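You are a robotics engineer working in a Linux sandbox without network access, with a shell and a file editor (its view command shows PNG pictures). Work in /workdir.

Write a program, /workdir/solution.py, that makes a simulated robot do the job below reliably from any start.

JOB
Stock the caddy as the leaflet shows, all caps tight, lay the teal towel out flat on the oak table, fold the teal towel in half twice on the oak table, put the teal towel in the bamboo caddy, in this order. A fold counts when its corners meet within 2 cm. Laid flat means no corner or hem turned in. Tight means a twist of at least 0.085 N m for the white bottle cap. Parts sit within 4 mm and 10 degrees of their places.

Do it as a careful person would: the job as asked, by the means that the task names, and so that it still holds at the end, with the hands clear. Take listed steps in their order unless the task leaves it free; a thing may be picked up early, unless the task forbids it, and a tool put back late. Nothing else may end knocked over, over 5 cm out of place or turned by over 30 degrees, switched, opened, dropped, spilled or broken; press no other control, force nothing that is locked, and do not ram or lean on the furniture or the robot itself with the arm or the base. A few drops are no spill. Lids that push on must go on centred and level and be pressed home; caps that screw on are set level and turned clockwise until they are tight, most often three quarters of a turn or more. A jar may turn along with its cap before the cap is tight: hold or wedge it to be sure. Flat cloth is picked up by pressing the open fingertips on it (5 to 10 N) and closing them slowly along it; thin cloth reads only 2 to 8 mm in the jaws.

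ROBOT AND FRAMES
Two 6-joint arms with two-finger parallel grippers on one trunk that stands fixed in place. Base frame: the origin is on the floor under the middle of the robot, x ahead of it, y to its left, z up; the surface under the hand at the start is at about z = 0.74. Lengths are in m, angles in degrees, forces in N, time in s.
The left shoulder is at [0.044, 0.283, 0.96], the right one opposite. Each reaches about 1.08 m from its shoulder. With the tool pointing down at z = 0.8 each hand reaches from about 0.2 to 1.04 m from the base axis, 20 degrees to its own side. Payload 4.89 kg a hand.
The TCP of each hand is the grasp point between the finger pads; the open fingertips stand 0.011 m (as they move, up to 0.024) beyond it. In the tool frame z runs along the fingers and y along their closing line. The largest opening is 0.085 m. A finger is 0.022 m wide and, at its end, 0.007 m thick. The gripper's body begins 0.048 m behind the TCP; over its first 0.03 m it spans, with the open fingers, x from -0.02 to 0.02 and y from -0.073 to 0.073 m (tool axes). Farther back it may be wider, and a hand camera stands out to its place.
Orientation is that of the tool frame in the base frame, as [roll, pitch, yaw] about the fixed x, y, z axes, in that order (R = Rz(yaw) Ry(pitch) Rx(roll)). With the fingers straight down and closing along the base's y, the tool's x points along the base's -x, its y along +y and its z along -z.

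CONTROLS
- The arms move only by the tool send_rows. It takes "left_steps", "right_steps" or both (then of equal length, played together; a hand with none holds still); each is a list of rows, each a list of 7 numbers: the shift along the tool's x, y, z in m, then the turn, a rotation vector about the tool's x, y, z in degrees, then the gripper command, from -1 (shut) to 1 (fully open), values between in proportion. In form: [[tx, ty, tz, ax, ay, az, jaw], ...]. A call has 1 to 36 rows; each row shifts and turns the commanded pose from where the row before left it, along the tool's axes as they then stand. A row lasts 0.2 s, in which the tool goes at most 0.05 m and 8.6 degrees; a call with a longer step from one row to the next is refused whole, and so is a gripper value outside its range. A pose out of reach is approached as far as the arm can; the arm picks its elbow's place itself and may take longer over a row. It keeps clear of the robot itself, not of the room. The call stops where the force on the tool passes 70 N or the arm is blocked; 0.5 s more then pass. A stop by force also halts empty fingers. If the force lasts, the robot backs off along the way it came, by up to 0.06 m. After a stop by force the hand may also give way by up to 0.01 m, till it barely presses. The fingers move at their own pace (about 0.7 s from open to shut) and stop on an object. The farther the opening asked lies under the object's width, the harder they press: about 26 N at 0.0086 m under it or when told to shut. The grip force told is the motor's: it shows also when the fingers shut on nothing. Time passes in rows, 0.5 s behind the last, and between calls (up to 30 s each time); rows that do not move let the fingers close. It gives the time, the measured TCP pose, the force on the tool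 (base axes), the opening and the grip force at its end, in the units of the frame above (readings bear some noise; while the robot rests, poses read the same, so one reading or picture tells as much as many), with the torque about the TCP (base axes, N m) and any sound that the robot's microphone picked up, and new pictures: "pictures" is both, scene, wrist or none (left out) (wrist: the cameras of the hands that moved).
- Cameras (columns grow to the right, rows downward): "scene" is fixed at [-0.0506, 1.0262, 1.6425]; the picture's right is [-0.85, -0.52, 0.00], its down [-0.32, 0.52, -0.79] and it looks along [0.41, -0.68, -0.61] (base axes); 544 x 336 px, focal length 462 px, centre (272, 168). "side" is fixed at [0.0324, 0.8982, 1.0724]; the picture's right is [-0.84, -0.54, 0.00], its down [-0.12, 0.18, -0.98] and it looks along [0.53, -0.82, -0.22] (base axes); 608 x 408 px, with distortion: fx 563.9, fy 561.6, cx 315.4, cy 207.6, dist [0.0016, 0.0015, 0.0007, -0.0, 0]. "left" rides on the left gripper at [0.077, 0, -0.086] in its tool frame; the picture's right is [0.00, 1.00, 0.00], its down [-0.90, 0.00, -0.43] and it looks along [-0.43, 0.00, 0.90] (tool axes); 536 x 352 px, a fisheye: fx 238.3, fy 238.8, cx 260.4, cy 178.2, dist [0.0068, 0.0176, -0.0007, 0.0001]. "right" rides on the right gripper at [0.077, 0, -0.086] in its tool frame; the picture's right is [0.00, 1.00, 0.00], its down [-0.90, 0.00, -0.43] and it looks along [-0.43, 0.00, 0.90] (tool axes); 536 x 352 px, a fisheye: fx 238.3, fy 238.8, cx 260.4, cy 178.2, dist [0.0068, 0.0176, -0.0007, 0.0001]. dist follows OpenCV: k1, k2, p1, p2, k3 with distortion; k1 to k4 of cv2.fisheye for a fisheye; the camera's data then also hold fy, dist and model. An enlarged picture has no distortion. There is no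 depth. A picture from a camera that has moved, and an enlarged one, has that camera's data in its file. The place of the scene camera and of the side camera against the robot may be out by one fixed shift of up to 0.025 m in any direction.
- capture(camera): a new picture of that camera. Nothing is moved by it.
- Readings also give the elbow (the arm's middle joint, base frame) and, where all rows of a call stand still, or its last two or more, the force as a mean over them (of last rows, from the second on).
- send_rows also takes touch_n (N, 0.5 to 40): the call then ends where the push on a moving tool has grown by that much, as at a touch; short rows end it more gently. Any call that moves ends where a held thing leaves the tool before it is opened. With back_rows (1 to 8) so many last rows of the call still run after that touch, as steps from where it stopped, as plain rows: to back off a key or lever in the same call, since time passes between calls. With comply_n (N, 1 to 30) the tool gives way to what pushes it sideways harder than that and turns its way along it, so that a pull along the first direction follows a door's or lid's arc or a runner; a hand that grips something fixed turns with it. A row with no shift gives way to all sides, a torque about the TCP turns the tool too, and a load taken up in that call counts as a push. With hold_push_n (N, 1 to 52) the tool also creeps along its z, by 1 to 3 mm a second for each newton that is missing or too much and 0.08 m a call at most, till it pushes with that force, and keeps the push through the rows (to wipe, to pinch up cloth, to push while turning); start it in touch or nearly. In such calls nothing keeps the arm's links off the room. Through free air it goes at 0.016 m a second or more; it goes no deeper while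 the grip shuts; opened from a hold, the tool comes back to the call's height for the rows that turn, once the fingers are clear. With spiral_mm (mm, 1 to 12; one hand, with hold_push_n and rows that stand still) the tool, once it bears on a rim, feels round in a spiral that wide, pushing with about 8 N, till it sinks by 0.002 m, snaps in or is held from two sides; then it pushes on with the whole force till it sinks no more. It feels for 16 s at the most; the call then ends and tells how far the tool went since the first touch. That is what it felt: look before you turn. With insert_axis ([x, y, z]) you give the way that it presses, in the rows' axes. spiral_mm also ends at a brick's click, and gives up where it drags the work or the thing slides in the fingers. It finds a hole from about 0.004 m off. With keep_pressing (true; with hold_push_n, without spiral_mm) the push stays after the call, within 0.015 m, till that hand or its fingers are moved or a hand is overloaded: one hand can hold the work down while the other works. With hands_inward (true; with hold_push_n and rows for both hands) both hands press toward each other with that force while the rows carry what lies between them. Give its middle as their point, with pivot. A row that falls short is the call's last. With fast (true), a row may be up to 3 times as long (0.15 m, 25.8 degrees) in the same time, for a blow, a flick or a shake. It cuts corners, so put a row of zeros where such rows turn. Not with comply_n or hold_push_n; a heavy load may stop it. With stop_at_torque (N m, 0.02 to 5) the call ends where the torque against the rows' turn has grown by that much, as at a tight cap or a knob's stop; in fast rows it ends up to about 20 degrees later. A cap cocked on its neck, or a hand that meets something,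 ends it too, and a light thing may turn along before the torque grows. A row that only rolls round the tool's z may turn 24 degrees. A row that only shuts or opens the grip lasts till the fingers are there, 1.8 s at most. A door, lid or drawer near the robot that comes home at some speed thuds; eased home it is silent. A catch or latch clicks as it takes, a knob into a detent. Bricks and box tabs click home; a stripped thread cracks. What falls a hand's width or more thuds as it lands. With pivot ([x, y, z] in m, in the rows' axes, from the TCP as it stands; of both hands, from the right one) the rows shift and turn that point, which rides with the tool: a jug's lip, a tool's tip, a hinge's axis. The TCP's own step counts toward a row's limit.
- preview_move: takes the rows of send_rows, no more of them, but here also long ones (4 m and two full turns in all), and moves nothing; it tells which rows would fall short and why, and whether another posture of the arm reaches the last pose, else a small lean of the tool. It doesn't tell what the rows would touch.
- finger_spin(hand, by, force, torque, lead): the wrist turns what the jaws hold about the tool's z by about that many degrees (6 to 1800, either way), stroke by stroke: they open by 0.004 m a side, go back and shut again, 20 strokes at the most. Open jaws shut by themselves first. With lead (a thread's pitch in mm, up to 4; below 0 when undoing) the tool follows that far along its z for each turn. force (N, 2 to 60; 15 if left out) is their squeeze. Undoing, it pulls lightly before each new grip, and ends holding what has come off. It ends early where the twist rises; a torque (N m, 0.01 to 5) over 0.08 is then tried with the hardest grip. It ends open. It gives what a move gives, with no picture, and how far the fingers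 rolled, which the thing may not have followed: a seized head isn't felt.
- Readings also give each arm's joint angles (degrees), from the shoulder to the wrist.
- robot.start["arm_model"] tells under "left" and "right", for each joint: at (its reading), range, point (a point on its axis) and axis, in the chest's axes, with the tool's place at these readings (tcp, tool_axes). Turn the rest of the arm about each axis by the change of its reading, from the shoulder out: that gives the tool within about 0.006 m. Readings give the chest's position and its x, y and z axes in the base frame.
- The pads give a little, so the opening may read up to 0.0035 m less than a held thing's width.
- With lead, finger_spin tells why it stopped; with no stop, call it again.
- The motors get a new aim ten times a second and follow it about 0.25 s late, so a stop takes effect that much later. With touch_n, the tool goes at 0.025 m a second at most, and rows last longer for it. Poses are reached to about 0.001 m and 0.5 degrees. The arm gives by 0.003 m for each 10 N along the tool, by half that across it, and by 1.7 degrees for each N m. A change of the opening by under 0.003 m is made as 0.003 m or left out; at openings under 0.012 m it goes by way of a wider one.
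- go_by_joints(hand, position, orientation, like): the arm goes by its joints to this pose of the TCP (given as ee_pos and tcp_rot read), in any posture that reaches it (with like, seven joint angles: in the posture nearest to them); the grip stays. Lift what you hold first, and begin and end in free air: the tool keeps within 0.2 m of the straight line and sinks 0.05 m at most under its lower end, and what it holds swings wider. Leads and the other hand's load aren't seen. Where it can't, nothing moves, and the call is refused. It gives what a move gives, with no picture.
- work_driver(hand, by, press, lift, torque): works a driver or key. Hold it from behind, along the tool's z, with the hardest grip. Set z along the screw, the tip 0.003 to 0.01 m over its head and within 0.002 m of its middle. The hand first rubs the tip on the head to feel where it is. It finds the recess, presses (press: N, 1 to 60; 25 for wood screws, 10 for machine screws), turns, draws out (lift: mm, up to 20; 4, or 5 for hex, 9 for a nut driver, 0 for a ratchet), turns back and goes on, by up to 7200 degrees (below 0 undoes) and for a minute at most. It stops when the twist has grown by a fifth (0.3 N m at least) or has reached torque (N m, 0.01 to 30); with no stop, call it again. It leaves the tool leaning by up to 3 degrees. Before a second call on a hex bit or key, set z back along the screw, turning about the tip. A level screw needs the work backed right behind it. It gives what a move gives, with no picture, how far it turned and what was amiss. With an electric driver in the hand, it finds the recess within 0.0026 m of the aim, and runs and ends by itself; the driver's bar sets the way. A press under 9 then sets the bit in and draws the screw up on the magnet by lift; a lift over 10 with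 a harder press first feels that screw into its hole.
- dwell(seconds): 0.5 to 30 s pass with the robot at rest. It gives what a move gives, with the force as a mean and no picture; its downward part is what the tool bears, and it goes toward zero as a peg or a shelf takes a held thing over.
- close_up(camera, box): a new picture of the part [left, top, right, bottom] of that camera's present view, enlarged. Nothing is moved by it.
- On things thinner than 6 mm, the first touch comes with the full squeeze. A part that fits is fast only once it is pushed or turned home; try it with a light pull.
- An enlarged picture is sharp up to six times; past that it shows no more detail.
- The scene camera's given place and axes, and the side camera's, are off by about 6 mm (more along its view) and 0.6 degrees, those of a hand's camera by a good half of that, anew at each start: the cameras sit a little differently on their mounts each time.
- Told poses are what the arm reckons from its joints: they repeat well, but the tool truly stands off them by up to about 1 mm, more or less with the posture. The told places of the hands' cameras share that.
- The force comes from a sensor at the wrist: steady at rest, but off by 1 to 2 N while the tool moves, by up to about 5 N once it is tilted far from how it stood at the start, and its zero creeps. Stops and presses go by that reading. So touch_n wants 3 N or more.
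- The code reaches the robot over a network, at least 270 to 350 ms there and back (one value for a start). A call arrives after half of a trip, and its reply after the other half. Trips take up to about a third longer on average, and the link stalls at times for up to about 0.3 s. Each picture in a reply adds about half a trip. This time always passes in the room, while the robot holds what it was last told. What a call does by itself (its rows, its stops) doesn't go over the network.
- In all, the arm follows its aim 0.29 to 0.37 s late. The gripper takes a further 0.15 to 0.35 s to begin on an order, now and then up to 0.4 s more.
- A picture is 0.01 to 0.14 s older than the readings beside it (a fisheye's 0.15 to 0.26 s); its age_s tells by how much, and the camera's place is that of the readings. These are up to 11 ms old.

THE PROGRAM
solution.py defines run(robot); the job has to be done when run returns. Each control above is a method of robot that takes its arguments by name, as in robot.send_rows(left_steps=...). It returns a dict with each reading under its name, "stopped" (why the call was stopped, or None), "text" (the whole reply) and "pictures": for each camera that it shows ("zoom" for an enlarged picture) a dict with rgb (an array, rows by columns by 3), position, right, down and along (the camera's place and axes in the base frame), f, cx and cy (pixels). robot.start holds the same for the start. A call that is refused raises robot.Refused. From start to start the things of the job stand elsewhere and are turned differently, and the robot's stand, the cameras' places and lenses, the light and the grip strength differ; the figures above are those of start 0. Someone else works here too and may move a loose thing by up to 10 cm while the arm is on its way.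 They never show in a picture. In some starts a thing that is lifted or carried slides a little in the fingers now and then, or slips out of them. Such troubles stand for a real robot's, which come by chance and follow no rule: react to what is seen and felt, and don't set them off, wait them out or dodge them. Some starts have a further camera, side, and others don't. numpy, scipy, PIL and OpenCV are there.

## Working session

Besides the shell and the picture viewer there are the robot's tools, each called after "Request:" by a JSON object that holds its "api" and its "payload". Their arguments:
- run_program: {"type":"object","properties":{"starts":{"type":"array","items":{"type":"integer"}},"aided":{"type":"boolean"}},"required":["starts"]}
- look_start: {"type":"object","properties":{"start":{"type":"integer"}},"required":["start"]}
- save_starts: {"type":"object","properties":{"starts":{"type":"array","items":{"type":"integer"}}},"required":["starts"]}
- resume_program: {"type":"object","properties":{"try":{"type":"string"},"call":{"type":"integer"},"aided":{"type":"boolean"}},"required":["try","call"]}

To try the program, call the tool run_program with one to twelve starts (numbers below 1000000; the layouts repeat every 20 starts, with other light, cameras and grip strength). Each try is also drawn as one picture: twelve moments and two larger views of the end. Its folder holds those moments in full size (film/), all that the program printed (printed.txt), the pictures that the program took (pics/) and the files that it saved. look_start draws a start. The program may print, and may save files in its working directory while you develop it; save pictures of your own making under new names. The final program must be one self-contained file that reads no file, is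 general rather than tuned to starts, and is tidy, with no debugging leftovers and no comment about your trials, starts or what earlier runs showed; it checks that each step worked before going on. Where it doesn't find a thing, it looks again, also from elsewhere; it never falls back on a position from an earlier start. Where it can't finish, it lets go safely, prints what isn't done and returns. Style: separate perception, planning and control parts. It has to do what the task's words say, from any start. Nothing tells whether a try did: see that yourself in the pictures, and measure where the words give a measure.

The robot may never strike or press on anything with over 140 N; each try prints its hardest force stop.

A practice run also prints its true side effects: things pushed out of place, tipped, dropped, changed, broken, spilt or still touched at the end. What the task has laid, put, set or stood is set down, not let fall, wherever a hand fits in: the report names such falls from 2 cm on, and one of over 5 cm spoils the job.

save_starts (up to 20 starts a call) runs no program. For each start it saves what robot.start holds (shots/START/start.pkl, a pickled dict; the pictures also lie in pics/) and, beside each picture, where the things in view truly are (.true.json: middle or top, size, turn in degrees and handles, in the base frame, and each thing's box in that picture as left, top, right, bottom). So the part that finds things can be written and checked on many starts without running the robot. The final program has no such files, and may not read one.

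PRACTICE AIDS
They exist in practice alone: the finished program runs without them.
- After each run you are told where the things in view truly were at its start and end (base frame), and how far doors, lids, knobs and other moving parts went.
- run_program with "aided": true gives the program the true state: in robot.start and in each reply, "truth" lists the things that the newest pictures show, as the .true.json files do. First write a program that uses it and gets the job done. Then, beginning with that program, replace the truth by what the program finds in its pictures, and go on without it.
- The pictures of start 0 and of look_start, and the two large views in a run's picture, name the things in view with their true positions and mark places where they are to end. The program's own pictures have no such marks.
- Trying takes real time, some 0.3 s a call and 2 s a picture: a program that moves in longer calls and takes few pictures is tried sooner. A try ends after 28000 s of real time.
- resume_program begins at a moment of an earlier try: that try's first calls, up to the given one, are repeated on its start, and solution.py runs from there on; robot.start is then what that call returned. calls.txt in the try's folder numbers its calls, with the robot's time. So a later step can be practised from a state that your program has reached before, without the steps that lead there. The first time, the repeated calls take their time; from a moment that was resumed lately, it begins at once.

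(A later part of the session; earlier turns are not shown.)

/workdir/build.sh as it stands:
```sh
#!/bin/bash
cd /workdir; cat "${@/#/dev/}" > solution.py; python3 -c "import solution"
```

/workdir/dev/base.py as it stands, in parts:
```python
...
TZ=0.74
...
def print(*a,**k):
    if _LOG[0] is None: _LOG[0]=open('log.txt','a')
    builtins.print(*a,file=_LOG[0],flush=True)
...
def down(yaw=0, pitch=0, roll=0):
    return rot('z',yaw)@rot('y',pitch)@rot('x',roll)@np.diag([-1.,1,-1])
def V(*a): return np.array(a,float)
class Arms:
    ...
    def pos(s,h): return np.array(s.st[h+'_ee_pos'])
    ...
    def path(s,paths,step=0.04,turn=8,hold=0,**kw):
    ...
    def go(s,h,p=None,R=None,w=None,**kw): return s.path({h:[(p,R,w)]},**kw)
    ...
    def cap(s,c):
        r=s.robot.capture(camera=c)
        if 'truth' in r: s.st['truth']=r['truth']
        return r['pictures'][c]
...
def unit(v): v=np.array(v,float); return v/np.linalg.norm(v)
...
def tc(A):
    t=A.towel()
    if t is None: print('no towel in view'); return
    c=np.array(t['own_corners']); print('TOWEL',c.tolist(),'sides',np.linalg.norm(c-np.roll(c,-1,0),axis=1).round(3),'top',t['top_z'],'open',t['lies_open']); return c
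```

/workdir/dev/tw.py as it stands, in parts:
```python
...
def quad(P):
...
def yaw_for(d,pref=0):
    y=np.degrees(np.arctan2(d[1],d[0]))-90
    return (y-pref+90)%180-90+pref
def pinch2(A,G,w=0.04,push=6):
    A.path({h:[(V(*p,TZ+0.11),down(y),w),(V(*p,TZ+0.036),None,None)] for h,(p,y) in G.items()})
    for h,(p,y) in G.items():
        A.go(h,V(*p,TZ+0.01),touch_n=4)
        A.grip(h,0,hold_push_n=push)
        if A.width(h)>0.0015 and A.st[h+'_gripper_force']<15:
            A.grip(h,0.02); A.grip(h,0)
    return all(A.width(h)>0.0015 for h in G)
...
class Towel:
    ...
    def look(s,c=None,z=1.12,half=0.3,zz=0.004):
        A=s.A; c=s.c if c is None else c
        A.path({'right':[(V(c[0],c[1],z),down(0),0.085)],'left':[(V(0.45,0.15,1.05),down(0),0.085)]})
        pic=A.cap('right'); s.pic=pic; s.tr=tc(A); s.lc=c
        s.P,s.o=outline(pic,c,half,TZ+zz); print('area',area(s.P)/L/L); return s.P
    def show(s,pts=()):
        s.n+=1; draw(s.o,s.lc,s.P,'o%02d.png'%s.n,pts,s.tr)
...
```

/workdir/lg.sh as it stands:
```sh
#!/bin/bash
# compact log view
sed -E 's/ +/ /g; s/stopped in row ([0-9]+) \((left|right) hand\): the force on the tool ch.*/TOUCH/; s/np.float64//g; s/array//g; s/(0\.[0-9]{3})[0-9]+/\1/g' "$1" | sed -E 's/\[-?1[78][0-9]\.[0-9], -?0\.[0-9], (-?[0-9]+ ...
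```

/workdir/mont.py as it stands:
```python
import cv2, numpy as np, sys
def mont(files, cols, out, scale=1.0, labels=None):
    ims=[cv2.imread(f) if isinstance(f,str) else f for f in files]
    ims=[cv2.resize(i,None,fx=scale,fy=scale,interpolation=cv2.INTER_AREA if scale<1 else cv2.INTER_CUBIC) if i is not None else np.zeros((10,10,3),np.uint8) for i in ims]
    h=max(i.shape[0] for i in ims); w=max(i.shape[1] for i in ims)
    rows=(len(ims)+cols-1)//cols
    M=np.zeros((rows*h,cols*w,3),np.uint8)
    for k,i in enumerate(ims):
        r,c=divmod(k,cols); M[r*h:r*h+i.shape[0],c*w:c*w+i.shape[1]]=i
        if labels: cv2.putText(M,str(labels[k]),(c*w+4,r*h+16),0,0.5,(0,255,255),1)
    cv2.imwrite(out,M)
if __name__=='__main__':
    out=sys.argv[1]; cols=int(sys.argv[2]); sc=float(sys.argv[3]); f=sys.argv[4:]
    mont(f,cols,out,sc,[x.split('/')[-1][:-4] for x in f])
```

```bash
cd /workdir; cat > rv.sh <<'E'
#!/bin/bash
# montage of the last run's own pictures: cols scale lastN
d=$(ls -d runs/* | tail -1); echo $d
python3 mont.py v/a.png ${1:-4} ${2:-0.7} $(ls $d/pics/*.png | grep -v /000_ | grep -v scene | tail -${3:-8})
E
./rv.sh 3 0.8 5;  ./lg.sh $(ls -d runs/* | tail -1)/log.txt 12
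```

```text
runs/008_start14
 [147/57] left [ 0.612 -0.231 0.769] y136 F[-0.1, 0.2, 1.4] w0.003 g12.9 
 [148/63] right [ 0.618 -0.467 0.767] y-131 F[0.1, 0.6, 2.7] w0.034 g0.1 TOUCH
 [154/91] right [ 0.619 -0.468 0.767] y-131 F[-1.4, 0.3, 5.6] w0.005 g9.1 
 [157/102] right [ 0.619 -0.467 0.769 ] y-131 F[-0.5, 0.1, 0.9] w0.019 g0.0 
 [159/114] right [ 0.618 -0.467 0.768] y-131 F[-0.4, 0.4, 0.8] w0.004 g41.3 
TOWEL [[0.623, -0.226, 0.742], [0.632, -0.485, 0.743], [0.357, -0.509, 0.743], [0.352, -0.212, 0.743]] sides [0.259 0.276 0.297 0.271] top 0.753 open 0.98
 [163/136] left [ 0.411 -0.24 0.833] y64 F[0.2, -0.3, 0.0] w0.003 g12.5 right [ 0.422 -0.479 0.830] y-59 F[-0.3, 0.8, -0.5] w0.004 g41.7 
TOWEL [[0.427, -0.231, 0.801], [0.439, -0.472, 0.793], [0.352, -0.51, 0.743], [0.354, -0.213, 0.743]] sides [0.241 0.107 0.297 0.095] top 0.827 open 0.52
 [165/149] left [ 0.364 -0.238 0.779] y46 F[1.3, -1.0, 4.4] w0.003 g13.0 right [ 0.376 -0.484 0.778] y-41 F[0.8, 2.1, 0.8] w0.004 g41.5 
TOWEL [[0.383, -0.235, 0.751], [0.392, -0.47, 0.753], [0.348, -0.51, 0.743], [0.35, -0.214, 0.744]] sides [0.235 0.06 0.296 0.04 ] top 0.772 open 0.49
 [168/164] left [ 0.364 -0.238 0.779 ] y46 F[0.0, 0.5, 0.8] w0.040 g0.0 right [ 0.376 -0.485 0.778] y-41 F[-0.3, 0.1, 0.2] w0.04 g0.1 
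TOWEL [[0.395, -0.248, 0.753], [0.398, -0.463, 0.753], [0.351, -0.508, 0.743], [0.362, -0.222, 0.743]] sides [0.215 0.066 0.286 0.043] top 0.773 open 0.48
 [170/170] left [ 0.364 -0.238 0.847] y46 F[0.3, 0.3, 0.1] w0.040 g0.1 right [ 0.375 -0.484 0.848 ] y-41 F[-0.2, -0.7, -0.3] w0.04 g0.1 
 [174/176] right [ 0.471 -0.351 0.998] y179 F[-0.1, -0.6, -0.3] w0.085 g0.1 left [0.451 0.149 1.0496] y179 F[0.1, -0.3, -0.2] w0.084 g0.2 
TOWEL [[0.333, -0.232, 0.752], [0.343, -0.524, 0.745], [0.35, -0.509, 0.743], [0.357, -0.217, 0.743]] sides [0.292 0.017 0.292 0.03 ] top 0.757 open 0.52
area 0.510
```

View /workdir/v/a.png

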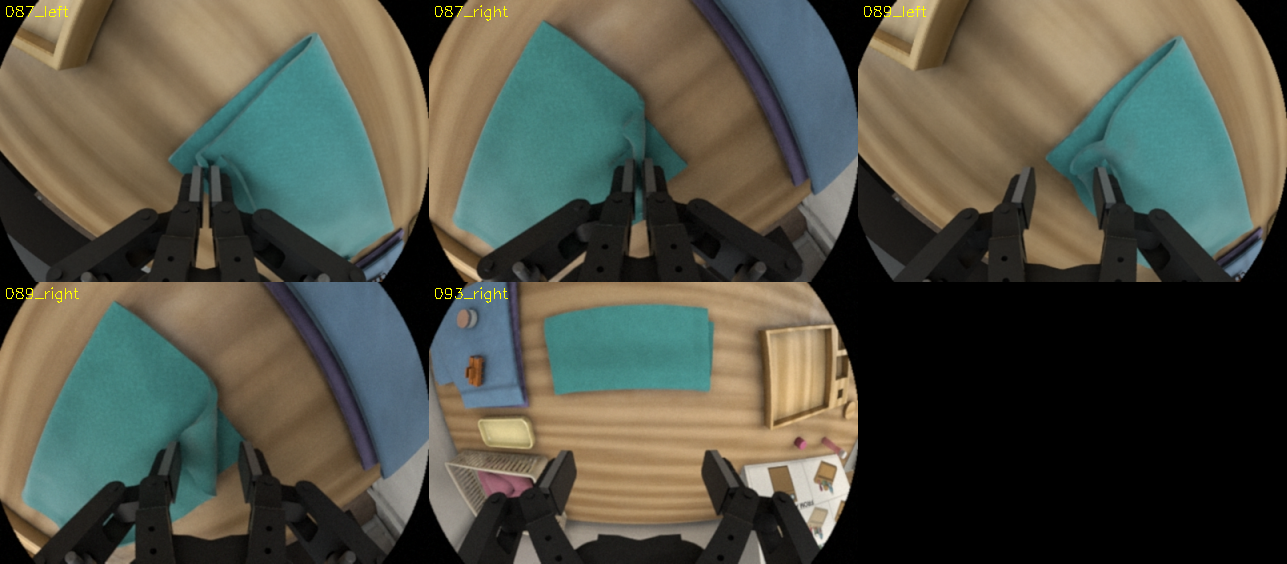

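```bash
cd /workdir; ./lg.sh runs/008_start14/log.txt 8 12; tail -2 runs/008_start14/calls.txt
cat >> dev/tw.py <<'E'
    def foldB(s,C,mode=90,w=0.04,ins=0.018,t0=0,t1=50,zend=0.024,endin=0.036,across=0.5):
        A=s.A; o=np.argsort(C[:,1]); e0=C[o[:2]]; e1=C[o[2:]]; e0=e0[np.argsort(e0[:,0])]; e1=e1[np.argsort(e1[:,0])]
        a=e0[0]+across*(e0[1]-e0[0]); b=e1[0]+across*(e1[1]-e1[0]); f=unit(b-a); h='right'
        p=a+ins*f; e=b-endin*f; y=yaw_for(f if mode else V(-f[1],f[0]),-20)
        def wp(t,z,ta):
            R=Rot.from_rotvec(V(-f[1],f[0],0)*(t0+(t1-t0)*ta),degrees=True).as_matrix()@down(y)
            return (V(*(p+(e-p)*t),TZ+z)-0.024*R[:,2],R,None)
        if not pinch2(A,{h:(p,y)},w=w,push=7): return
        tc(A)
        W=[(0.08,0.025,0),(0.18,0.055,.1),(0.38,0.10,.4),(0.58,0.115,.7),(0.8,0.08,1)]
        A.path({h:[wp(*x) for x in W]},step=0.02); tc(A)
        A.path({h:[wp(1,zend,1)]},step=0.015,pictures='wrist'); tc(A)
        A.cap('left')
        A.go(h,None,None,0.025,pictures='wrist'); tc(A)
        A.go(h,A.pos(h)-A.R(h)[:,2]*0.07)
E
cat > dev/exp.py <<'E'
def run(robot):
    A=Arms(robot); T=Towel(A)
    P=T.look(V(0.42,-0.36),z=1.0); C=quad(P); print(C)
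    T.foldB(C); P=T.look(V(0.40,-0.29),z=0.92); T.show()
E
./build.sh base.py tw.py exp.py
```

```text
 [131/8] left [ 0.612 -0.231 0.776] y136 F[0.2, 0.2, 0.0] w0.033 g0.1 right [ 0.618 -0.467 0.775] y-131 F[0.2, -0.3, 0.4] w0.034 g0.1 
 [132/12] left [ 0.612 -0.231 0.768 ] y136 F[-0.1, 0.4, 2.2] w0.033 g0.8 TOUCH
 [138/30] left [ 0.612 -0.231 0.768] y135 F[0.2, -1.5, 5.8] w0.003 g6.7 
 [141/38] left [ 0.612 -0.231 0.769] y135 F[0.5, 0.2, 0.4] w0.02 g0.0 
 [147/57] left [ 0.612 -0.231 0.769] y136 F[-0.1, 0.2, 1.4] w0.003 g12.9 
65 174.1 s send_rows
66 174.3 s capture
```

Request:
{"api": "resume_program", "payload": {"try": "008_start14", "call": 66, "aided": true}}

```text
start 14: the program ran to its end; ended at 196 s after 12 calls; force stops 0; side effects: none; picture: runs/009_start14/film.png
truly, at the start (base frame, m): micellar water bottle middle [0.379, 0.349, 0.791], turned 95.0 degrees; cotton pad jar middle [0.282, 0.269, 0.773], turned 152.0 degrees; face brush middle [0.611, 0.207, 0.787], turned -147.0 degrees; white bottle cap middle [0.292, 0.395, 0.749], turned 94.0 degrees; bamboo jar lid middle [0.508, 0.289, 0.747], turned 109.0 degrees; brush cover middle [0.609, 0.079, 0.753], turned -39.0 degrees; teal towel middle [0.465, -0.381, 0.759], its own corners [[0.486, -0.31, 0.743], [0.504, -0.431, 0.743], [0.421, -0.526, 0.744], [0.418, -0.265, 0.743]], 38% lying open; oak table top [0.538, -0.02, 0.74], turned -90.0 degrees; bamboo caddy top [0.431, 0.007, 0.75], turned 16.0 degrees; leaflet middle [0.767, 0.12, 0.873], turned -90.0 degrees; bamboo caddy middle [0.42, 0.046, 0.756], turned 16.0 degrees; dust cover middle [0.503, 0.495, 0.745], turned -90.0 degrees
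truly, at the end (base frame, m): micellar water bottle middle [0.379, 0.349, 0.791], turned 95.0 degrees; cotton pad jar middle [0.282, 0.269, 0.773], turned 152.0 degrees; face brush middle [0.611, 0.207, 0.787], turned -147.0 degrees; white bottle cap middle [0.292, 0.395, 0.749], turned 94.0 degrees; bamboo jar lid middle [0.508, 0.289, 0.747], turned 109.0 degrees; brush cover middle [0.609, 0.079, 0.753], turned -39.0 degrees; teal towel middle [0.403, -0.321, 0.752], its own corners [[0.332, -0.244, 0.75], [0.337, -0.232, 0.76], [0.305, -0.383, 0.747], [0.355, -0.228, 0.743]], 33% lying open; oak table top [0.538, -0.02, 0.74], turned -90.0 degrees; bamboo caddy top [0.431, 0.007, 0.75], turned 16.0 degrees; bamboo caddy middle [0.42, 0.046, 0.756], turned 16.0 degrees; leaflet middle [0.767, 0.12, 0.873], turned -90.0 degrees; hair claw middle [0.418, -0.68, 0.792], turned -20.0 degrees; cream pot middle [0.308, -0.69, 0.785], turned -90.0 degrees
```

```bash
cd /workdir; ./rv.sh 2 0.9 4;  ./lg.sh $(ls -d runs/* | tail -1)/log.txt 8
```

```text
runs/009_start14
 [179/8] right [ 0.414 -0.502 0.776] y-178 F[-0.3, -0.1, -0.3] w0.040 g0.1 
 [180/14] right [ 0.414 -0.503 0.769 ] y-178 F[-0.3, -0.6, 2.3] w0.040 g0.2 TOUCH
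 [183/24] right [ 0.414 -0.502 0.769] y-178 F[-1.1, 0.9, 7.2] w0.004 g41.9 
TOWEL [[0.332, -0.244, 0.751], [0.355, -0.537, 0.753], [0.351, -0.524, 0.743], [0.355, -0.229, 0.743]] sides [0.294 0.017 0.295 0.029] top 0.769 open 0.51
 [187/45] right [ 0.407 -0.290 0.832] [-130.0, 0.3, -177.7] F[2.2, -2.9, 0.6] w0.004 g42.0 
TOWEL [[0.332, -0.244, 0.751], [0.35, -0.337, 0.813], [0.304, -0.404, 0.743], [0.355, -0.229, 0.743]] sides [0.113 0.107 0.182 0.029] top 0.831 open 0.36
 [189/55] right [ 0.406 -0.241 0.779] [-129.8, -0.2, -178.6] F[2.2, -3.2, 0.0] w0.004 g42.1 
TOWEL [[0.332, -0.244, 0.751], [0.349, -0.283, 0.792], [0.305, -0.379, 0.747], [0.355, -0.229, 0.743]] sides [0.059 0.115 0.158 0.029] top 0.792 open 0.33
 [191/65] right [ 0.407 -0.241 0.78 ] [-129.8, -0.3, -178.8] F[3.2, -2.9, 0.8] w0.024 g0.1 
TOWEL [[0.332, -0.244, 0.751], [0.338, -0.237, 0.772], [0.305, -0.382, 0.747], [0.355, -0.228, 0.743]] sides [0.023 0.151 0.162 0.029] top 0.788 open 0.33
 [193/69] right [ 0.405 -0.188 0.824] [-129.8, -0.2, -178.7] F[2.7, -2.8, 0.5] w0.024 g0.0 
 [195/71] right [ 0.400 -0.289 0.920] y179 F[0.0, 0.0, -0.7] w0.085 g0.0 left [0.449 0.149 1.0504] y179 F[0.2, 0.1, -0.1] w0.084 g0.1 
TOWEL [[0.332, -0.244, 0.75], [0.337, -0.232, 0.76], [0.305, -0.383, 0.747], [0.355, -0.228, 0.743]] sides [0.016 0.155 0.163 0.029] top 0.783 open 0.33
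area 0.323
```

View /workdir/v/a.png

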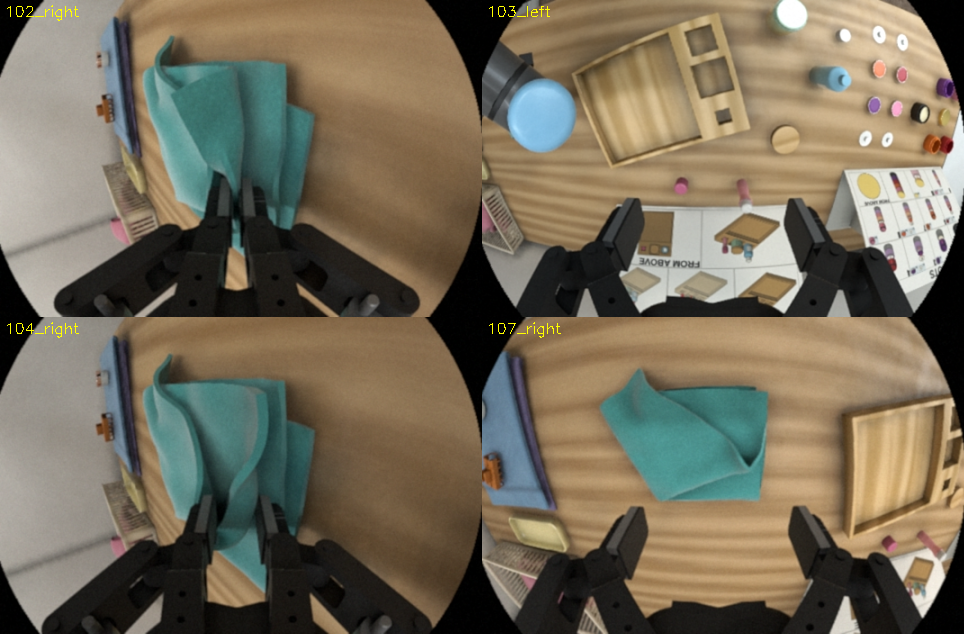

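```bash
cd /workdir && ls && cat dev/base.py && cat build.sh
```

```text
build.sh
dev
lg.sh
mont.py
om.py
pics
runs
rv.sh
shots
solution.py
start0
t1.py
tr.py
v
import numpy as np, cv2, time, pickle, json
from scipy.spatial.transform import Rotation as Rot, Slerp
np.set_printoptions(precision=4, suppress=True, linewidth=160)
TZ=0.74
import builtins
_LOG=[None]
def print(*a,**k):
    if _LOG[0] is None: _LOG[0]=open('log.txt','a')
    builtins.print(*a,file=_LOG[0],flush=True)
def rpy(r): return Rot.from_euler('xyz', r, degrees=True).as_matrix()
def rot(axis,deg): return Rot.from_euler(axis,deg,degrees=True).as_matrix()
def down(yaw=0, pitch=0, roll=0):
    return rot('z',yaw)@rot('y',pitch)@rot('x',roll)@np.diag([-1.,1,-1])
def V(*a): return np.array(a,float)
class Arms:
    def __init__(s,robot):
        s.robot=robot; s.st=dict(robot.start); s.t0=time.time()
        s.w={h:(0.0 if s.st[h+'_gripper_force']>5 else s.st[h+'_grip_width']) for h in('left','right')}
        s.log=[]
    def pos(s,h): return np.array(s.st[h+'_ee_pos'])
    def R(s,h): return rpy(s.st[h+'_tcp_rot'])
    def force(s,h): return np.array(s.st[h+'_ft_force'])
    def width(s,h): return s.st[h+'_grip_width']
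    def upd(s,r):
        s.st.update(r); return r
    def towel(s):
        for t in s.st.get('truth',[]):
            if t['name']=='teal towel': return t
    def thing(s,n):
        for t in s.st.get('truth',[]):
            if t['name']==n and 'centre' in t: return t
    def jaw(s,w): return float(np.clip(w/0.085*2-1,-1,1))
    def path(s,paths,step=0.04,turn=8,hold=0,**kw):
        # paths: hand -> list of (p,R,w); equal length
        cur={h:(s.pos(h),s.R(h),s.w[h]) for h in paths}
        rows={h:[] for h in paths}
        for k in range(len(next(iter(paths.values())))):
            n=1;tg={}
            for h in paths:
                p,R,w=paths[h][k]
                p=cur[h][0] if p is None else np.array(p,float); R=cur[h][1] if R is None else R; w=cur[h][2] if w is None else w
                rv=Rot.from_matrix(cur[h][1].T@R).as_rotvec(degrees=True)
                tg[h]=(p,R,w,rv)
                n=max(n,int(np.ceil(max(np.linalg.norm(p-cur[h][0])/step,np.linalg.norm(rv)/turn))))
            for h in paths:
                p,R,w,rv=tg[h];P,R0,w0=cur[h]
                for i in range(n):
                    Ri=R0@Rot.from_rotvec(rv*i/n,degrees=True).as_matrix()
                    rows[h].append([*map(float,Ri.T@(p-P)/n),*map(float,rv/n),s.jaw(w)])
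                cur[h]=(p,R,w)
        for h in paths:
            s.w[h]=cur[h][2]
            rows[h]+=[[0]*6+[s.jaw(s.w[h])]]*hold
        return s.rows(rows,**kw)
    def rows(s,rows,pictures='none',**kw):
        N=len(next(iter(rows.values())))
        for i in range(0,N,36):
            r=s.upd(s.robot.send_rows(**{h+'_steps':rows[h][i:i+36] for h in rows},pictures=pictures if i+36>=N else 'none',**kw))
            print('  [%.0f/%.0f]'%(r['t'],time.time()-s.t0),*[f"{h} {s.pos(h)} {s.st[h+'_tcp_rot']} F{s.st[h+'_ft_force']} w{s.width(h)} g{s.st[h+'_gripper_force']}" for h in rows],(r['stopped'] or '')[:70], *[l for l in r['text'].split('\n') if 'sound' in l or 'hear' in l])
            for l in r['text'].split('\n'):
                if not l.startswith(('left','right','t:','chest','stopped')): print('   TEXT',l)
            if r['stopped']: break
        return r
    def go(s,h,p=None,R=None,w=None,**kw): return s.path({h:[(p,R,w)]},**kw)
    def grip(s,h,w,n=1,**kw):
        w0=s.width(h); s.w[h]=w
        return s.rows({h:[[0]*6+[s.jaw(w0+(w-w0)*(i+1)/n)] for i in range(n)]},**kw)
    def cap(s,c):
        r=s.robot.capture(camera=c)
        if 'truth' in r: s.st['truth']=r['truth']
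        return r['pictures'][c]
    def zoom(s,c,box):
        r=s.robot.close_up(camera=c,box=[int(b) for b in box]); return r['pictures']['zoom']
def project(pic,P):
    d=np.asarray(P,float)-pic['position']
    x,y,z=d@pic['right'],d@pic['down'],d@pic['along']
    if pic.get('model')=='fisheye':
        r=np.hypot(x,y)+1e-12; th=np.arctan2(r,z); k=pic['dist']; t2=th*th
        s=th*(1+t2*(k[0]+t2*(k[1]+t2*(k[2]+t2*k[3]))))/r
    else: s=1/np.maximum(z,1e-6)
    return np.stack([pic['f']*x*s+pic['cx'],pic.get('fy',pic['f'])*y*s+pic['cy']],-1)
def ortho(pic,c,half,z=TZ,res=0.001):
    n=int(2*half/res); g=(np.arange(n)-n/2+.5)*res
    X,Y=np.meshgrid(c[0]-g,c[1]-g,indexing='ij')
    uv=project(pic,np.stack([X,Y,np.full_like(X,z)],-1)).astype(np.float32)
    return cv2.remap(pic['rgb'],uv[...,0],uv[...,1],cv2.INTER_LINEAR)
def save(name,rgb): cv2.imwrite(name,rgb[...,::-1])
def unit(v): v=np.array(v,float); return v/np.linalg.norm(v)
def pinch(A,h,p,R,w=0.04,push=6,n=6):
    A.go(h,V(p[0],p[1],TZ+0.04),R,w)
    A.go(h,V(p[0],p[1],TZ+0.01),touch_n=4)
    A.grip(h,0,n=n,hold_push_n=push)
def tc(A):
    t=A.towel()
    if t is None: print('no towel in view'); return
    c=np.array(t['own_corners']); print('TOWEL',c.tolist(),'sides',np.linalg.norm(c-np.roll(c,-1,0),axis=1).round(3),'top',t['top_z'],'open',t['lies_open']); return c
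#!/bin/bash
cd /workdir; cat "${@/#/dev/}" > solution.py; python3 -c "import solution"
```

```bash
cd /workdir && cat dev/tw.py && cat dev/exp.py && cat om.py rv.sh lg.sh mont.py
```

```text
L=0.30
def teal(rgb):
    im=cv2.GaussianBlur(rgb.astype(np.float32),(0,0),0.8)+4
    Lg=np.log(im); a=Lg[...,1]-Lg[...,0]; b=Lg[...,2]-Lg[...,1]
    return (a>0.12)&(b<0.04+0.05*a)&(b>-0.3)&(im.max(2)>25), a
def outline(pic,c,half=0.3,z=TZ+0.004):
    o=ortho(pic,c,half,z); m,a=teal(o)
    m=cv2.morphologyEx(m.astype(np.uint8),cv2.MORPH_OPEN,np.ones((3,3),np.uint8))
    cs,_=cv2.findContours(m,cv2.RETR_EXTERNAL,cv2.CHAIN_APPROX_NONE)
    k=max(cs,key=cv2.contourArea)[:,0].astype(float); n=len(o)
    P=np.c_[c[0]-(k[:,1]-n/2+.5)*0.001,c[1]-(k[:,0]-n/2+.5)*0.001]
    from scipy.ndimage import gaussian_filter1d
    P=gaussian_filter1d(P,1.5,axis=0,mode='wrap')
    if np.sum(P[:,0]*np.roll(P[:,1],-1)-P[:,1]*np.roll(P[:,0],-1))<0: P=P[::-1]
    P=np.vstack([P,P[:1]]); s=np.r_[0,np.cumsum(np.linalg.norm(np.diff(P,axis=0),axis=1))]
    t=np.arange(0,s[-1],0.002)
    return np.c_[np.interp(t,s,P[:,0]),np.interp(t,s,P[:,1])],o
def cross2(a,b): return a[...,0]*b[...,1]-a[...,1]*b[...,0]
def area(P): return 0.5*cross2(P,np.roll(P,-1,0)).sum()
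def turning(P,near,far):
    a=np.roll(P,near,0)-np.roll(P,far,0); b=np.roll(P,-far,0)-np.roll(P,-near,0)
    return np.degrees(np.arctan2(cross2(a,b),(a*b).sum(1)))
def vertices(P):
    T=turning(P,0,12); Tn=turning(P,2,8); Tf=turning(P,3,18); n=len(P); out=[]
    for i in range(n):
        if T[i]>35 and T[i]>=T[np.arange(i-10,i+11)%n].max():
            inward=unit(unit(P[(i+14)%n]-P[i])+unit(P[i-14]-P[i]))
            out.append(dict(i=i,p=P[i],near=Tn[i],far=Tf[i],inward=inward,doubt=(abs(Tn[i]-88)+abs(Tf[i]-90))/60))
    return out
def hem_pairs(P):
    vs=vertices(P); n=len(P); T=turning(P,0,10); out=[]
    for a in vs:
        for b in vs:
            if a is b: continue
            m=(b['i']-a['i'])%n; s=m*0.002; d=np.linalg.norm(a['p']-b['p'])
            if d<0.13 or s>0.5: continue
            mid=T[(a['i']+np.arange(12,m-11))%n]
            kink=max(0,np.abs(mid).max()-20)/60
            cost=max(0,0.27-s)/0.1+max(0,s-0.31)/0.05+kink+min(a['doubt'],b['doubt'])+0.5*min(max(a['doubt'],b['doubt']),1.2)
            out.append((cost,a,b,s))
    return sorted(out,key=lambda x:x[0])
def quad(P):
    vs=sorted(vertices(P),key=lambda v:v['doubt'])[:4]
    if len(vs)<4: return None
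    vs.sort(key=lambda v:v['i']); n=len(P); C=[]
    for v in vs:
        ls=[]
        for sg in(-1,1):
            q=P[(v['i']+sg*np.arange(3,16))%n]; m=q.mean(0); d=np.linalg.svd(q-m)[2][0]; ls.append((m,d))
        (m1,d1),(m2,d2)=ls; C.append(m1+d1*cross2(m2-m1,d2)/cross2(d1,d2))
    return np.array(C)
def draw(o,c,P,name,pts=(),truth=None):
    o=o.copy(); n=len(o); px=lambda p:(int((c[1]-p[1])*1000+n/2),int((c[0]-p[0])*1000+n/2))
    for v in vertices(P): cv2.putText(o,'%d/%d'%(v['near'],v['far']),px(v['p']),0,0.4,(0,0,0),1)
    for p in pts: cv2.circle(o,px(p),5,(255,0,0),2)
    if truth is not None:
        for k,p in enumerate(truth): cv2.circle(o,px(p),2,(255,255,0),-1)
    save(name,o)
def yaw_for(d,pref=0):
    y=np.degrees(np.arctan2(d[1],d[0]))-90
    return (y-pref+90)%180-90+pref
def pinch2(A,G,w=0.04,push=6):
    A.path({h:[(V(*p,TZ+0.11),down(y),w),(V(*p,TZ+0.036),None,None)] for h,(p,y) in G.items()})
    for h,(p,y) in G.items():
        A.go(h,V(*p,TZ+0.01),touch_n=4)
        A.grip(h,0,hold_push_n=push)
        if A.width(h)>0.0015 and A.st[h+'_gripper_force']<15:
            A.grip(h,0.02); A.grip(h,0)
    return all(A.width(h)>0.0015 for h in G)
def let_go(A,hs,w=0.04,up=0.07):
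    A.path({h:[(None,None,w)] for h in hs})
    A.path({h:[(A.pos(h)+V(0,0,up),None,None)] for h in hs})
class Towel:
    def __init__(s,A):
        s.A=A; s.n=0
        if not any(t['name']=='oak table' for t in A.st.get('truth',[])): A.cap('right')
        T=[t for t in A.st['truth'] if t['name']=='oak table'][0]['top']
        cad=[t for t in A.st['truth'] if t['name']=='bamboo caddy' and 'top' in t][0]
        s.tray=V(*cad['top']); s.cyaw=cad['yaw']
        s.c=V(max(0.47,T[0]-0.34+0.19),(T[1]-0.57+s.tray[1]-0.12)/2)
    def look(s,c=None,z=1.12,half=0.3,zz=0.004):
        A=s.A; c=s.c if c is None else c
        A.path({'right':[(V(c[0],c[1],z),down(0),0.085)],'left':[(V(0.45,0.15,1.05),down(0),0.085)]})
        pic=A.cap('right'); s.pic=pic; s.tr=tc(A); s.lc=c
        s.P,s.o=outline(pic,c,half,TZ+zz); print('area',area(s.P)/L/L); return s.P
    def show(s,pts=()):
        s.n+=1; draw(s.o,s.lc,s.P,'o%02d.png'%s.n,pts,s.tr)
    def drag_in(s,P):
        A=s.A; m=P.mean(0); 
        if P[:,1].min()>s.c[1]-0.15: return False
        d=V(0,1); vs=vertices(P); v=max(vs,key=lambda v:v['p']@d*10-0.5*v['doubt']); s.show([v['p']])
        p=v['p']+0.028*v['inward']
        pinch2(A,{'right':(p,yaw_for(v['inward']))})
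        A.path({'right':[(A.pos('right')+V(0,0,0.03),None,None),(V(p[0],s.c[1]+0.13,TZ+0.055),None,None),(V(p[0],s.c[1]+0.14,TZ+0.032),None,None)]},step=0.025)
        let_go(A,['right']); return True
    def spread(s,a,b,sep):
        A=s.A; u=V(0.4,0.9)
        if a['p']@u<b['p']@u: a,b=b,a
        s.show([a['p'],b['p']])
        ang=np.degrees(np.arctan2(*(a['p']-b['p'])[::-1]))-90
        G={h:(v['p']+0.028*v['inward'],yaw_for(v['inward'],ang*0.5)) for h,v in(('left',a),('right',b))}
        print('G',G,ang)
        if not pinch2(A,G):
            let_go(A,G); return
        d=np.linalg.norm(G['left'][0]-G['right'][0]); x1=s.c[0]+L/2-0.02; x0=max(x1-0.41,0.25); y=s.c[1]; top=TZ+0.38
        sg={'left':1,'right':-1}
        A.path({h:[(V(*G[h][0],TZ+0.2),None,None),(V(x0+0.08,y+sg[h]*d/2,top),down(G[h][1]-ang),None)] for h in G},step=0.03)
        A.path({h:[(V(x0+0.08,y+sg[h]*0.19,top),None,None)] for h in G},touch_n=3,step=0.01)
        d=A.pos('left')[1]-A.pos('right')[1]; print('taut at',d); A.cap('right'); tc(A)
        d-=0.025
        W=[(x0,top),(x1-0.06,TZ+0.06),(x1,TZ+0.032)]
        A.path({h:[(V(x,y+sg[h]*d/2,z),None,None) for x,z in W] for h in G},step=0.025)
        let_go(A,G)
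    def flatten(s):
        P=s.look(V(*s.A.towel()['centre'][:2]),zz=0.01)
        if s.drag_in(P): P=s.look(zz=0.008)
        for k in range(4):
            C=quad(P)
            if C is not None:
                sd=np.linalg.norm(C-np.roll(C,1,0),axis=1); print('quad',C.tolist(),sd)
                if sd.min()>0.27 and area(P)>0.93*L*L: s.show(C); return C
            prs=hem_pairs(P); print([(round(c,2),round(x,3)) for c,a,b,x in prs[:4]])
            if k==3: s.show(); break
            s.spread(*prs[0][1:]); P=s.look()
    def fold1(s,C,a=0.008,b=0.022,pitch=0,short=0.0,zend=0.012):
        A=s.A; o=np.argsort(C[:,0]); near=C[o[:2]]; far=C[o[2:]]; near=near[np.argsort(-near[:,1])]; far=far[np.argsort(-far[:,1])]
        G={};E={}
        for k,h in enumerate(('left','right')):
            f=unit(near[k]-far[k]); i=unit(far[1-k]-far[k]); j=unit(near[1-k]-near[k])
            G[h]=(far[k]+a*f+b*i,yaw_for(i)); E[h]=near[k]-(a+short)*f+(b+0.008)*j
        if not pinch2(A,G): return
        tc(A)
        def wp(h,t,z):
            R=down(G[h][1],-pitch*t); return (V(*(G[h][0]+(E[h]-G[h][0])*t),TZ+z)-0.024*R[:,2],R,None)
        W=[(0.12,0.048),(0.35,0.10),(0.55,0.115),(0.8,0.07)]
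        A.path({h:[wp(h,t,z) for t,z in W] for h in G},step=0.02,pictures='wrist'); tc(A)
        A.path({h:[wp(h,1,zend)] for h in G},step=0.015,pictures='wrist'); tc(A)
        A.path({h:[(None,None,0.04)] for h in G},pictures='wrist'); tc(A)
        A.path({h:[(A.pos(h)-A.R(h)[:,2]*0.07,None,None)] for h in G})
    def fold2(s,C,mode):
        A=s.A; o=np.argsort(C[:,1]); a=C[o[:2]].mean(0); b=C[o[2:]].mean(0); f=unit(b-a); h='right'
        ins=0.02; p=a+ins*f; e=b-ins*f
        if not pinch2(A,{h:(p,yaw_for(f if mode else V(-f[1],f[0])))},w=0.045,push=8): return
        W=[(0.12,0.045),(0.35,0.095),(0.55,0.11),(0.8,0.07)]
        A.path({h:[(V(*(p+(e-p)*t),TZ+0.027+z),None,None) for t,z in W]},step=0.02,pictures='wrist'); tc(A)
        A.go(h,V(*e,TZ+0.045),step=0.015,pictures='wrist'); tc(A)
        let_go(A,[h])
    def foldA(s,C,w=0.034,ins=0.024,tilt=0,zend=0.014,endin=0.036,turn=90):
        A=s.A; o=np.argsort(C[:,0]); near=C[o[:2]]; far=C[o[2:]]; near=near[np.argsort(-near[:,1])]; far=far[np.argsort(-far[:,1])]
        G={};E={};S={};D={};sg={'left':-1,'right':1}
        for k,h in enumerate(('left','right')):
            f=unit(near[k]-far[k]); i=unit(far[1-k]-far[k]); j=unit(near[1-k]-near[k]); d=unit(f+i); D[h]=unit(j-f)
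            G[h]=(far[k]+ins*d,yaw_for(d)); S[h]=far[k]+(ins+w/2-0.003)*d; E[h]=near[k]+endin*D[h]
        if not pinch2(A,G,w): return
        tc(A)
        def wp(h,t,z):
            R=Rot.from_rotvec(V(D[h][1],-D[h][0],0)*tilt*t,degrees=True).as_matrix()@down(G[h][1]+sg[h]*turn*t)
            return (V(*(S[h]+(E[h]-S[h])*t),TZ+z)-0.024*R[:,2],R,None)
        W=[(0.02,0.015),(0.12,0.048),(0.35,0.10),(0.55,0.115),(0.8,0.07)]
        A.path({h:[wp(h,t,z) for t,z in W] for h in G},step=0.02); tc(A)
        A.path({h:[wp(h,1,zend)] for h in G},step=0.015,pictures='wrist'); tc(A)
        A.path({h:[(None,None,0.04)] for h in G},pictures='wrist'); tc(A)
        A.path({h:[(A.pos(h)-A.R(h)[:,2]*0.07,None,None)] for h in G})
    def foldB(s,C,mode=90,w=0.04,ins=0.018,t0=0,t1=50,zend=0.024,endin=0.036,across=0.5):
        A=s.A; o=np.argsort(C[:,1]); e0=C[o[:2]]; e1=C[o[2:]]; e0=e0[np.argsort(e0[:,0])]; e1=e1[np.argsort(e1[:,0])]
        a=e0[0]+across*(e0[1]-e0[0]); b=e1[0]+across*(e1[1]-e1[0]); f=unit(b-a); h='right'
        p=a+ins*f; e=b-endin*f; y=yaw_for(f if mode else V(-f[1],f[0]),-20)
        def wp(t,z,ta):
            R=Rot.from_rotvec(V(-f[1],f[0],0)*(t0+(t1-t0)*ta),degrees=True).as_matrix()@down(y)
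            return (V(*(p+(e-p)*t),TZ+z)-0.024*R[:,2],R,None)
        if not pinch2(A,{h:(p,y)},w=w,push=7): return
        tc(A)
        W=[(0.08,0.025,0),(0.18,0.055,.1),(0.38,0.10,.4),(0.58,0.115,.7),(0.8,0.08,1)]
        A.path({h:[wp(*x) for x in W]},step=0.02); tc(A)
        A.path({h:[wp(1,zend,1)]},step=0.015,pictures='wrist'); tc(A)
        A.cap('left')
        A.go(h,None,None,0.025,pictures='wrist'); tc(A)
        A.go(h,A.pos(h)-A.R(h)[:,2]*0.07)
def run(robot):
    A=Arms(robot); T=Towel(A)
    P=T.look(V(0.42,-0.36),z=1.0); C=quad(P); print(C)
    T.foldB(C); P=T.look(V(0.40,-0.29),z=0.92); T.show()
import sys,glob,cv2,numpy as np
from mont import mont
run=sys.argv[1]; sc=float(sys.argv[2]); pat=sys.argv[3] if len(sys.argv)>3 else 'o*.png'
ds=sorted(glob.glob(f'runs/{run}_start*'),key=lambda d:int(d.split('start')[1].split('_')[0]))
F=[sorted(glob.glob(d+'/'+pat)) for d in ds]; n=max(map(len,F))
mont([f for fs in F for f in fs+['none']*(n-len(fs))],n,'v/a.png',sc,[d.split('start')[1] for d in ds for k in range(n)])
#!/bin/bash
# montage of the last run's own pictures: cols scale lastN
d=$(ls -d runs/* | tail -1); echo $d
python3 mont.py v/a.png ${1:-4} ${2:-0.7} $(ls $d/pics/*.png | grep -v /000_ | grep -v scene | tail -${3:-8})
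#!/bin/bash
# compact log view
sed -E 's/ +/ /g; s/stopped in row ([0-9]+) \((left|right) hand\): the force on the tool ch.*/TOUCH/; s/np.float64//g; s/array//g; s/(0\.[0-9]{3})[0-9]+/\1/g' "$1" | sed -E 's/\[-?1[78][0-9]\.[0-9], -?0\.[0-9], (-?[0-9]+)\.[0-9]\]/y\1/g' | sed -n "${2:-1},${3:-\$}p" | cut -c1-${4:-190}
import cv2, numpy as np, sys
def mont(files, cols, out, scale=1.0, labels=None):
    ims=[cv2.imread(f) if isinstance(f,str) else f for f in files]
    ims=[cv2.resize(i,None,fx=scale,fy=scale,interpolation=cv2.INTER_AREA if scale<1 else cv2.INTER_CUBIC) if i is not None else np.zeros((10,10,3),np.uint8) for i in ims]
    h=max(i.shape[0] for i in ims); w=max(i.shape[1] for i in ims)
    rows=(len(ims)+cols-1)//cols
    M=np.zeros((rows*h,cols*w,3),np.uint8)
    for k,i in enumerate(ims):
        r,c=divmod(k,cols); M[r*h:r*h+i.shape[0],c*w:c*w+i.shape[1]]=i
        if labels: cv2.putText(M,str(labels[k]),(c*w+4,r*h+16),0,0.5,(0,255,255),1)
    cv2.imwrite(out,M)
if __name__=='__main__':
    out=sys.argv[1]; cols=int(sys.argv[2]); sc=float(sys.argv[3]); f=sys.argv[4:]
    mont(f,cols,out,sc,[x.split('/')[-1][:-4] for x in f])
```

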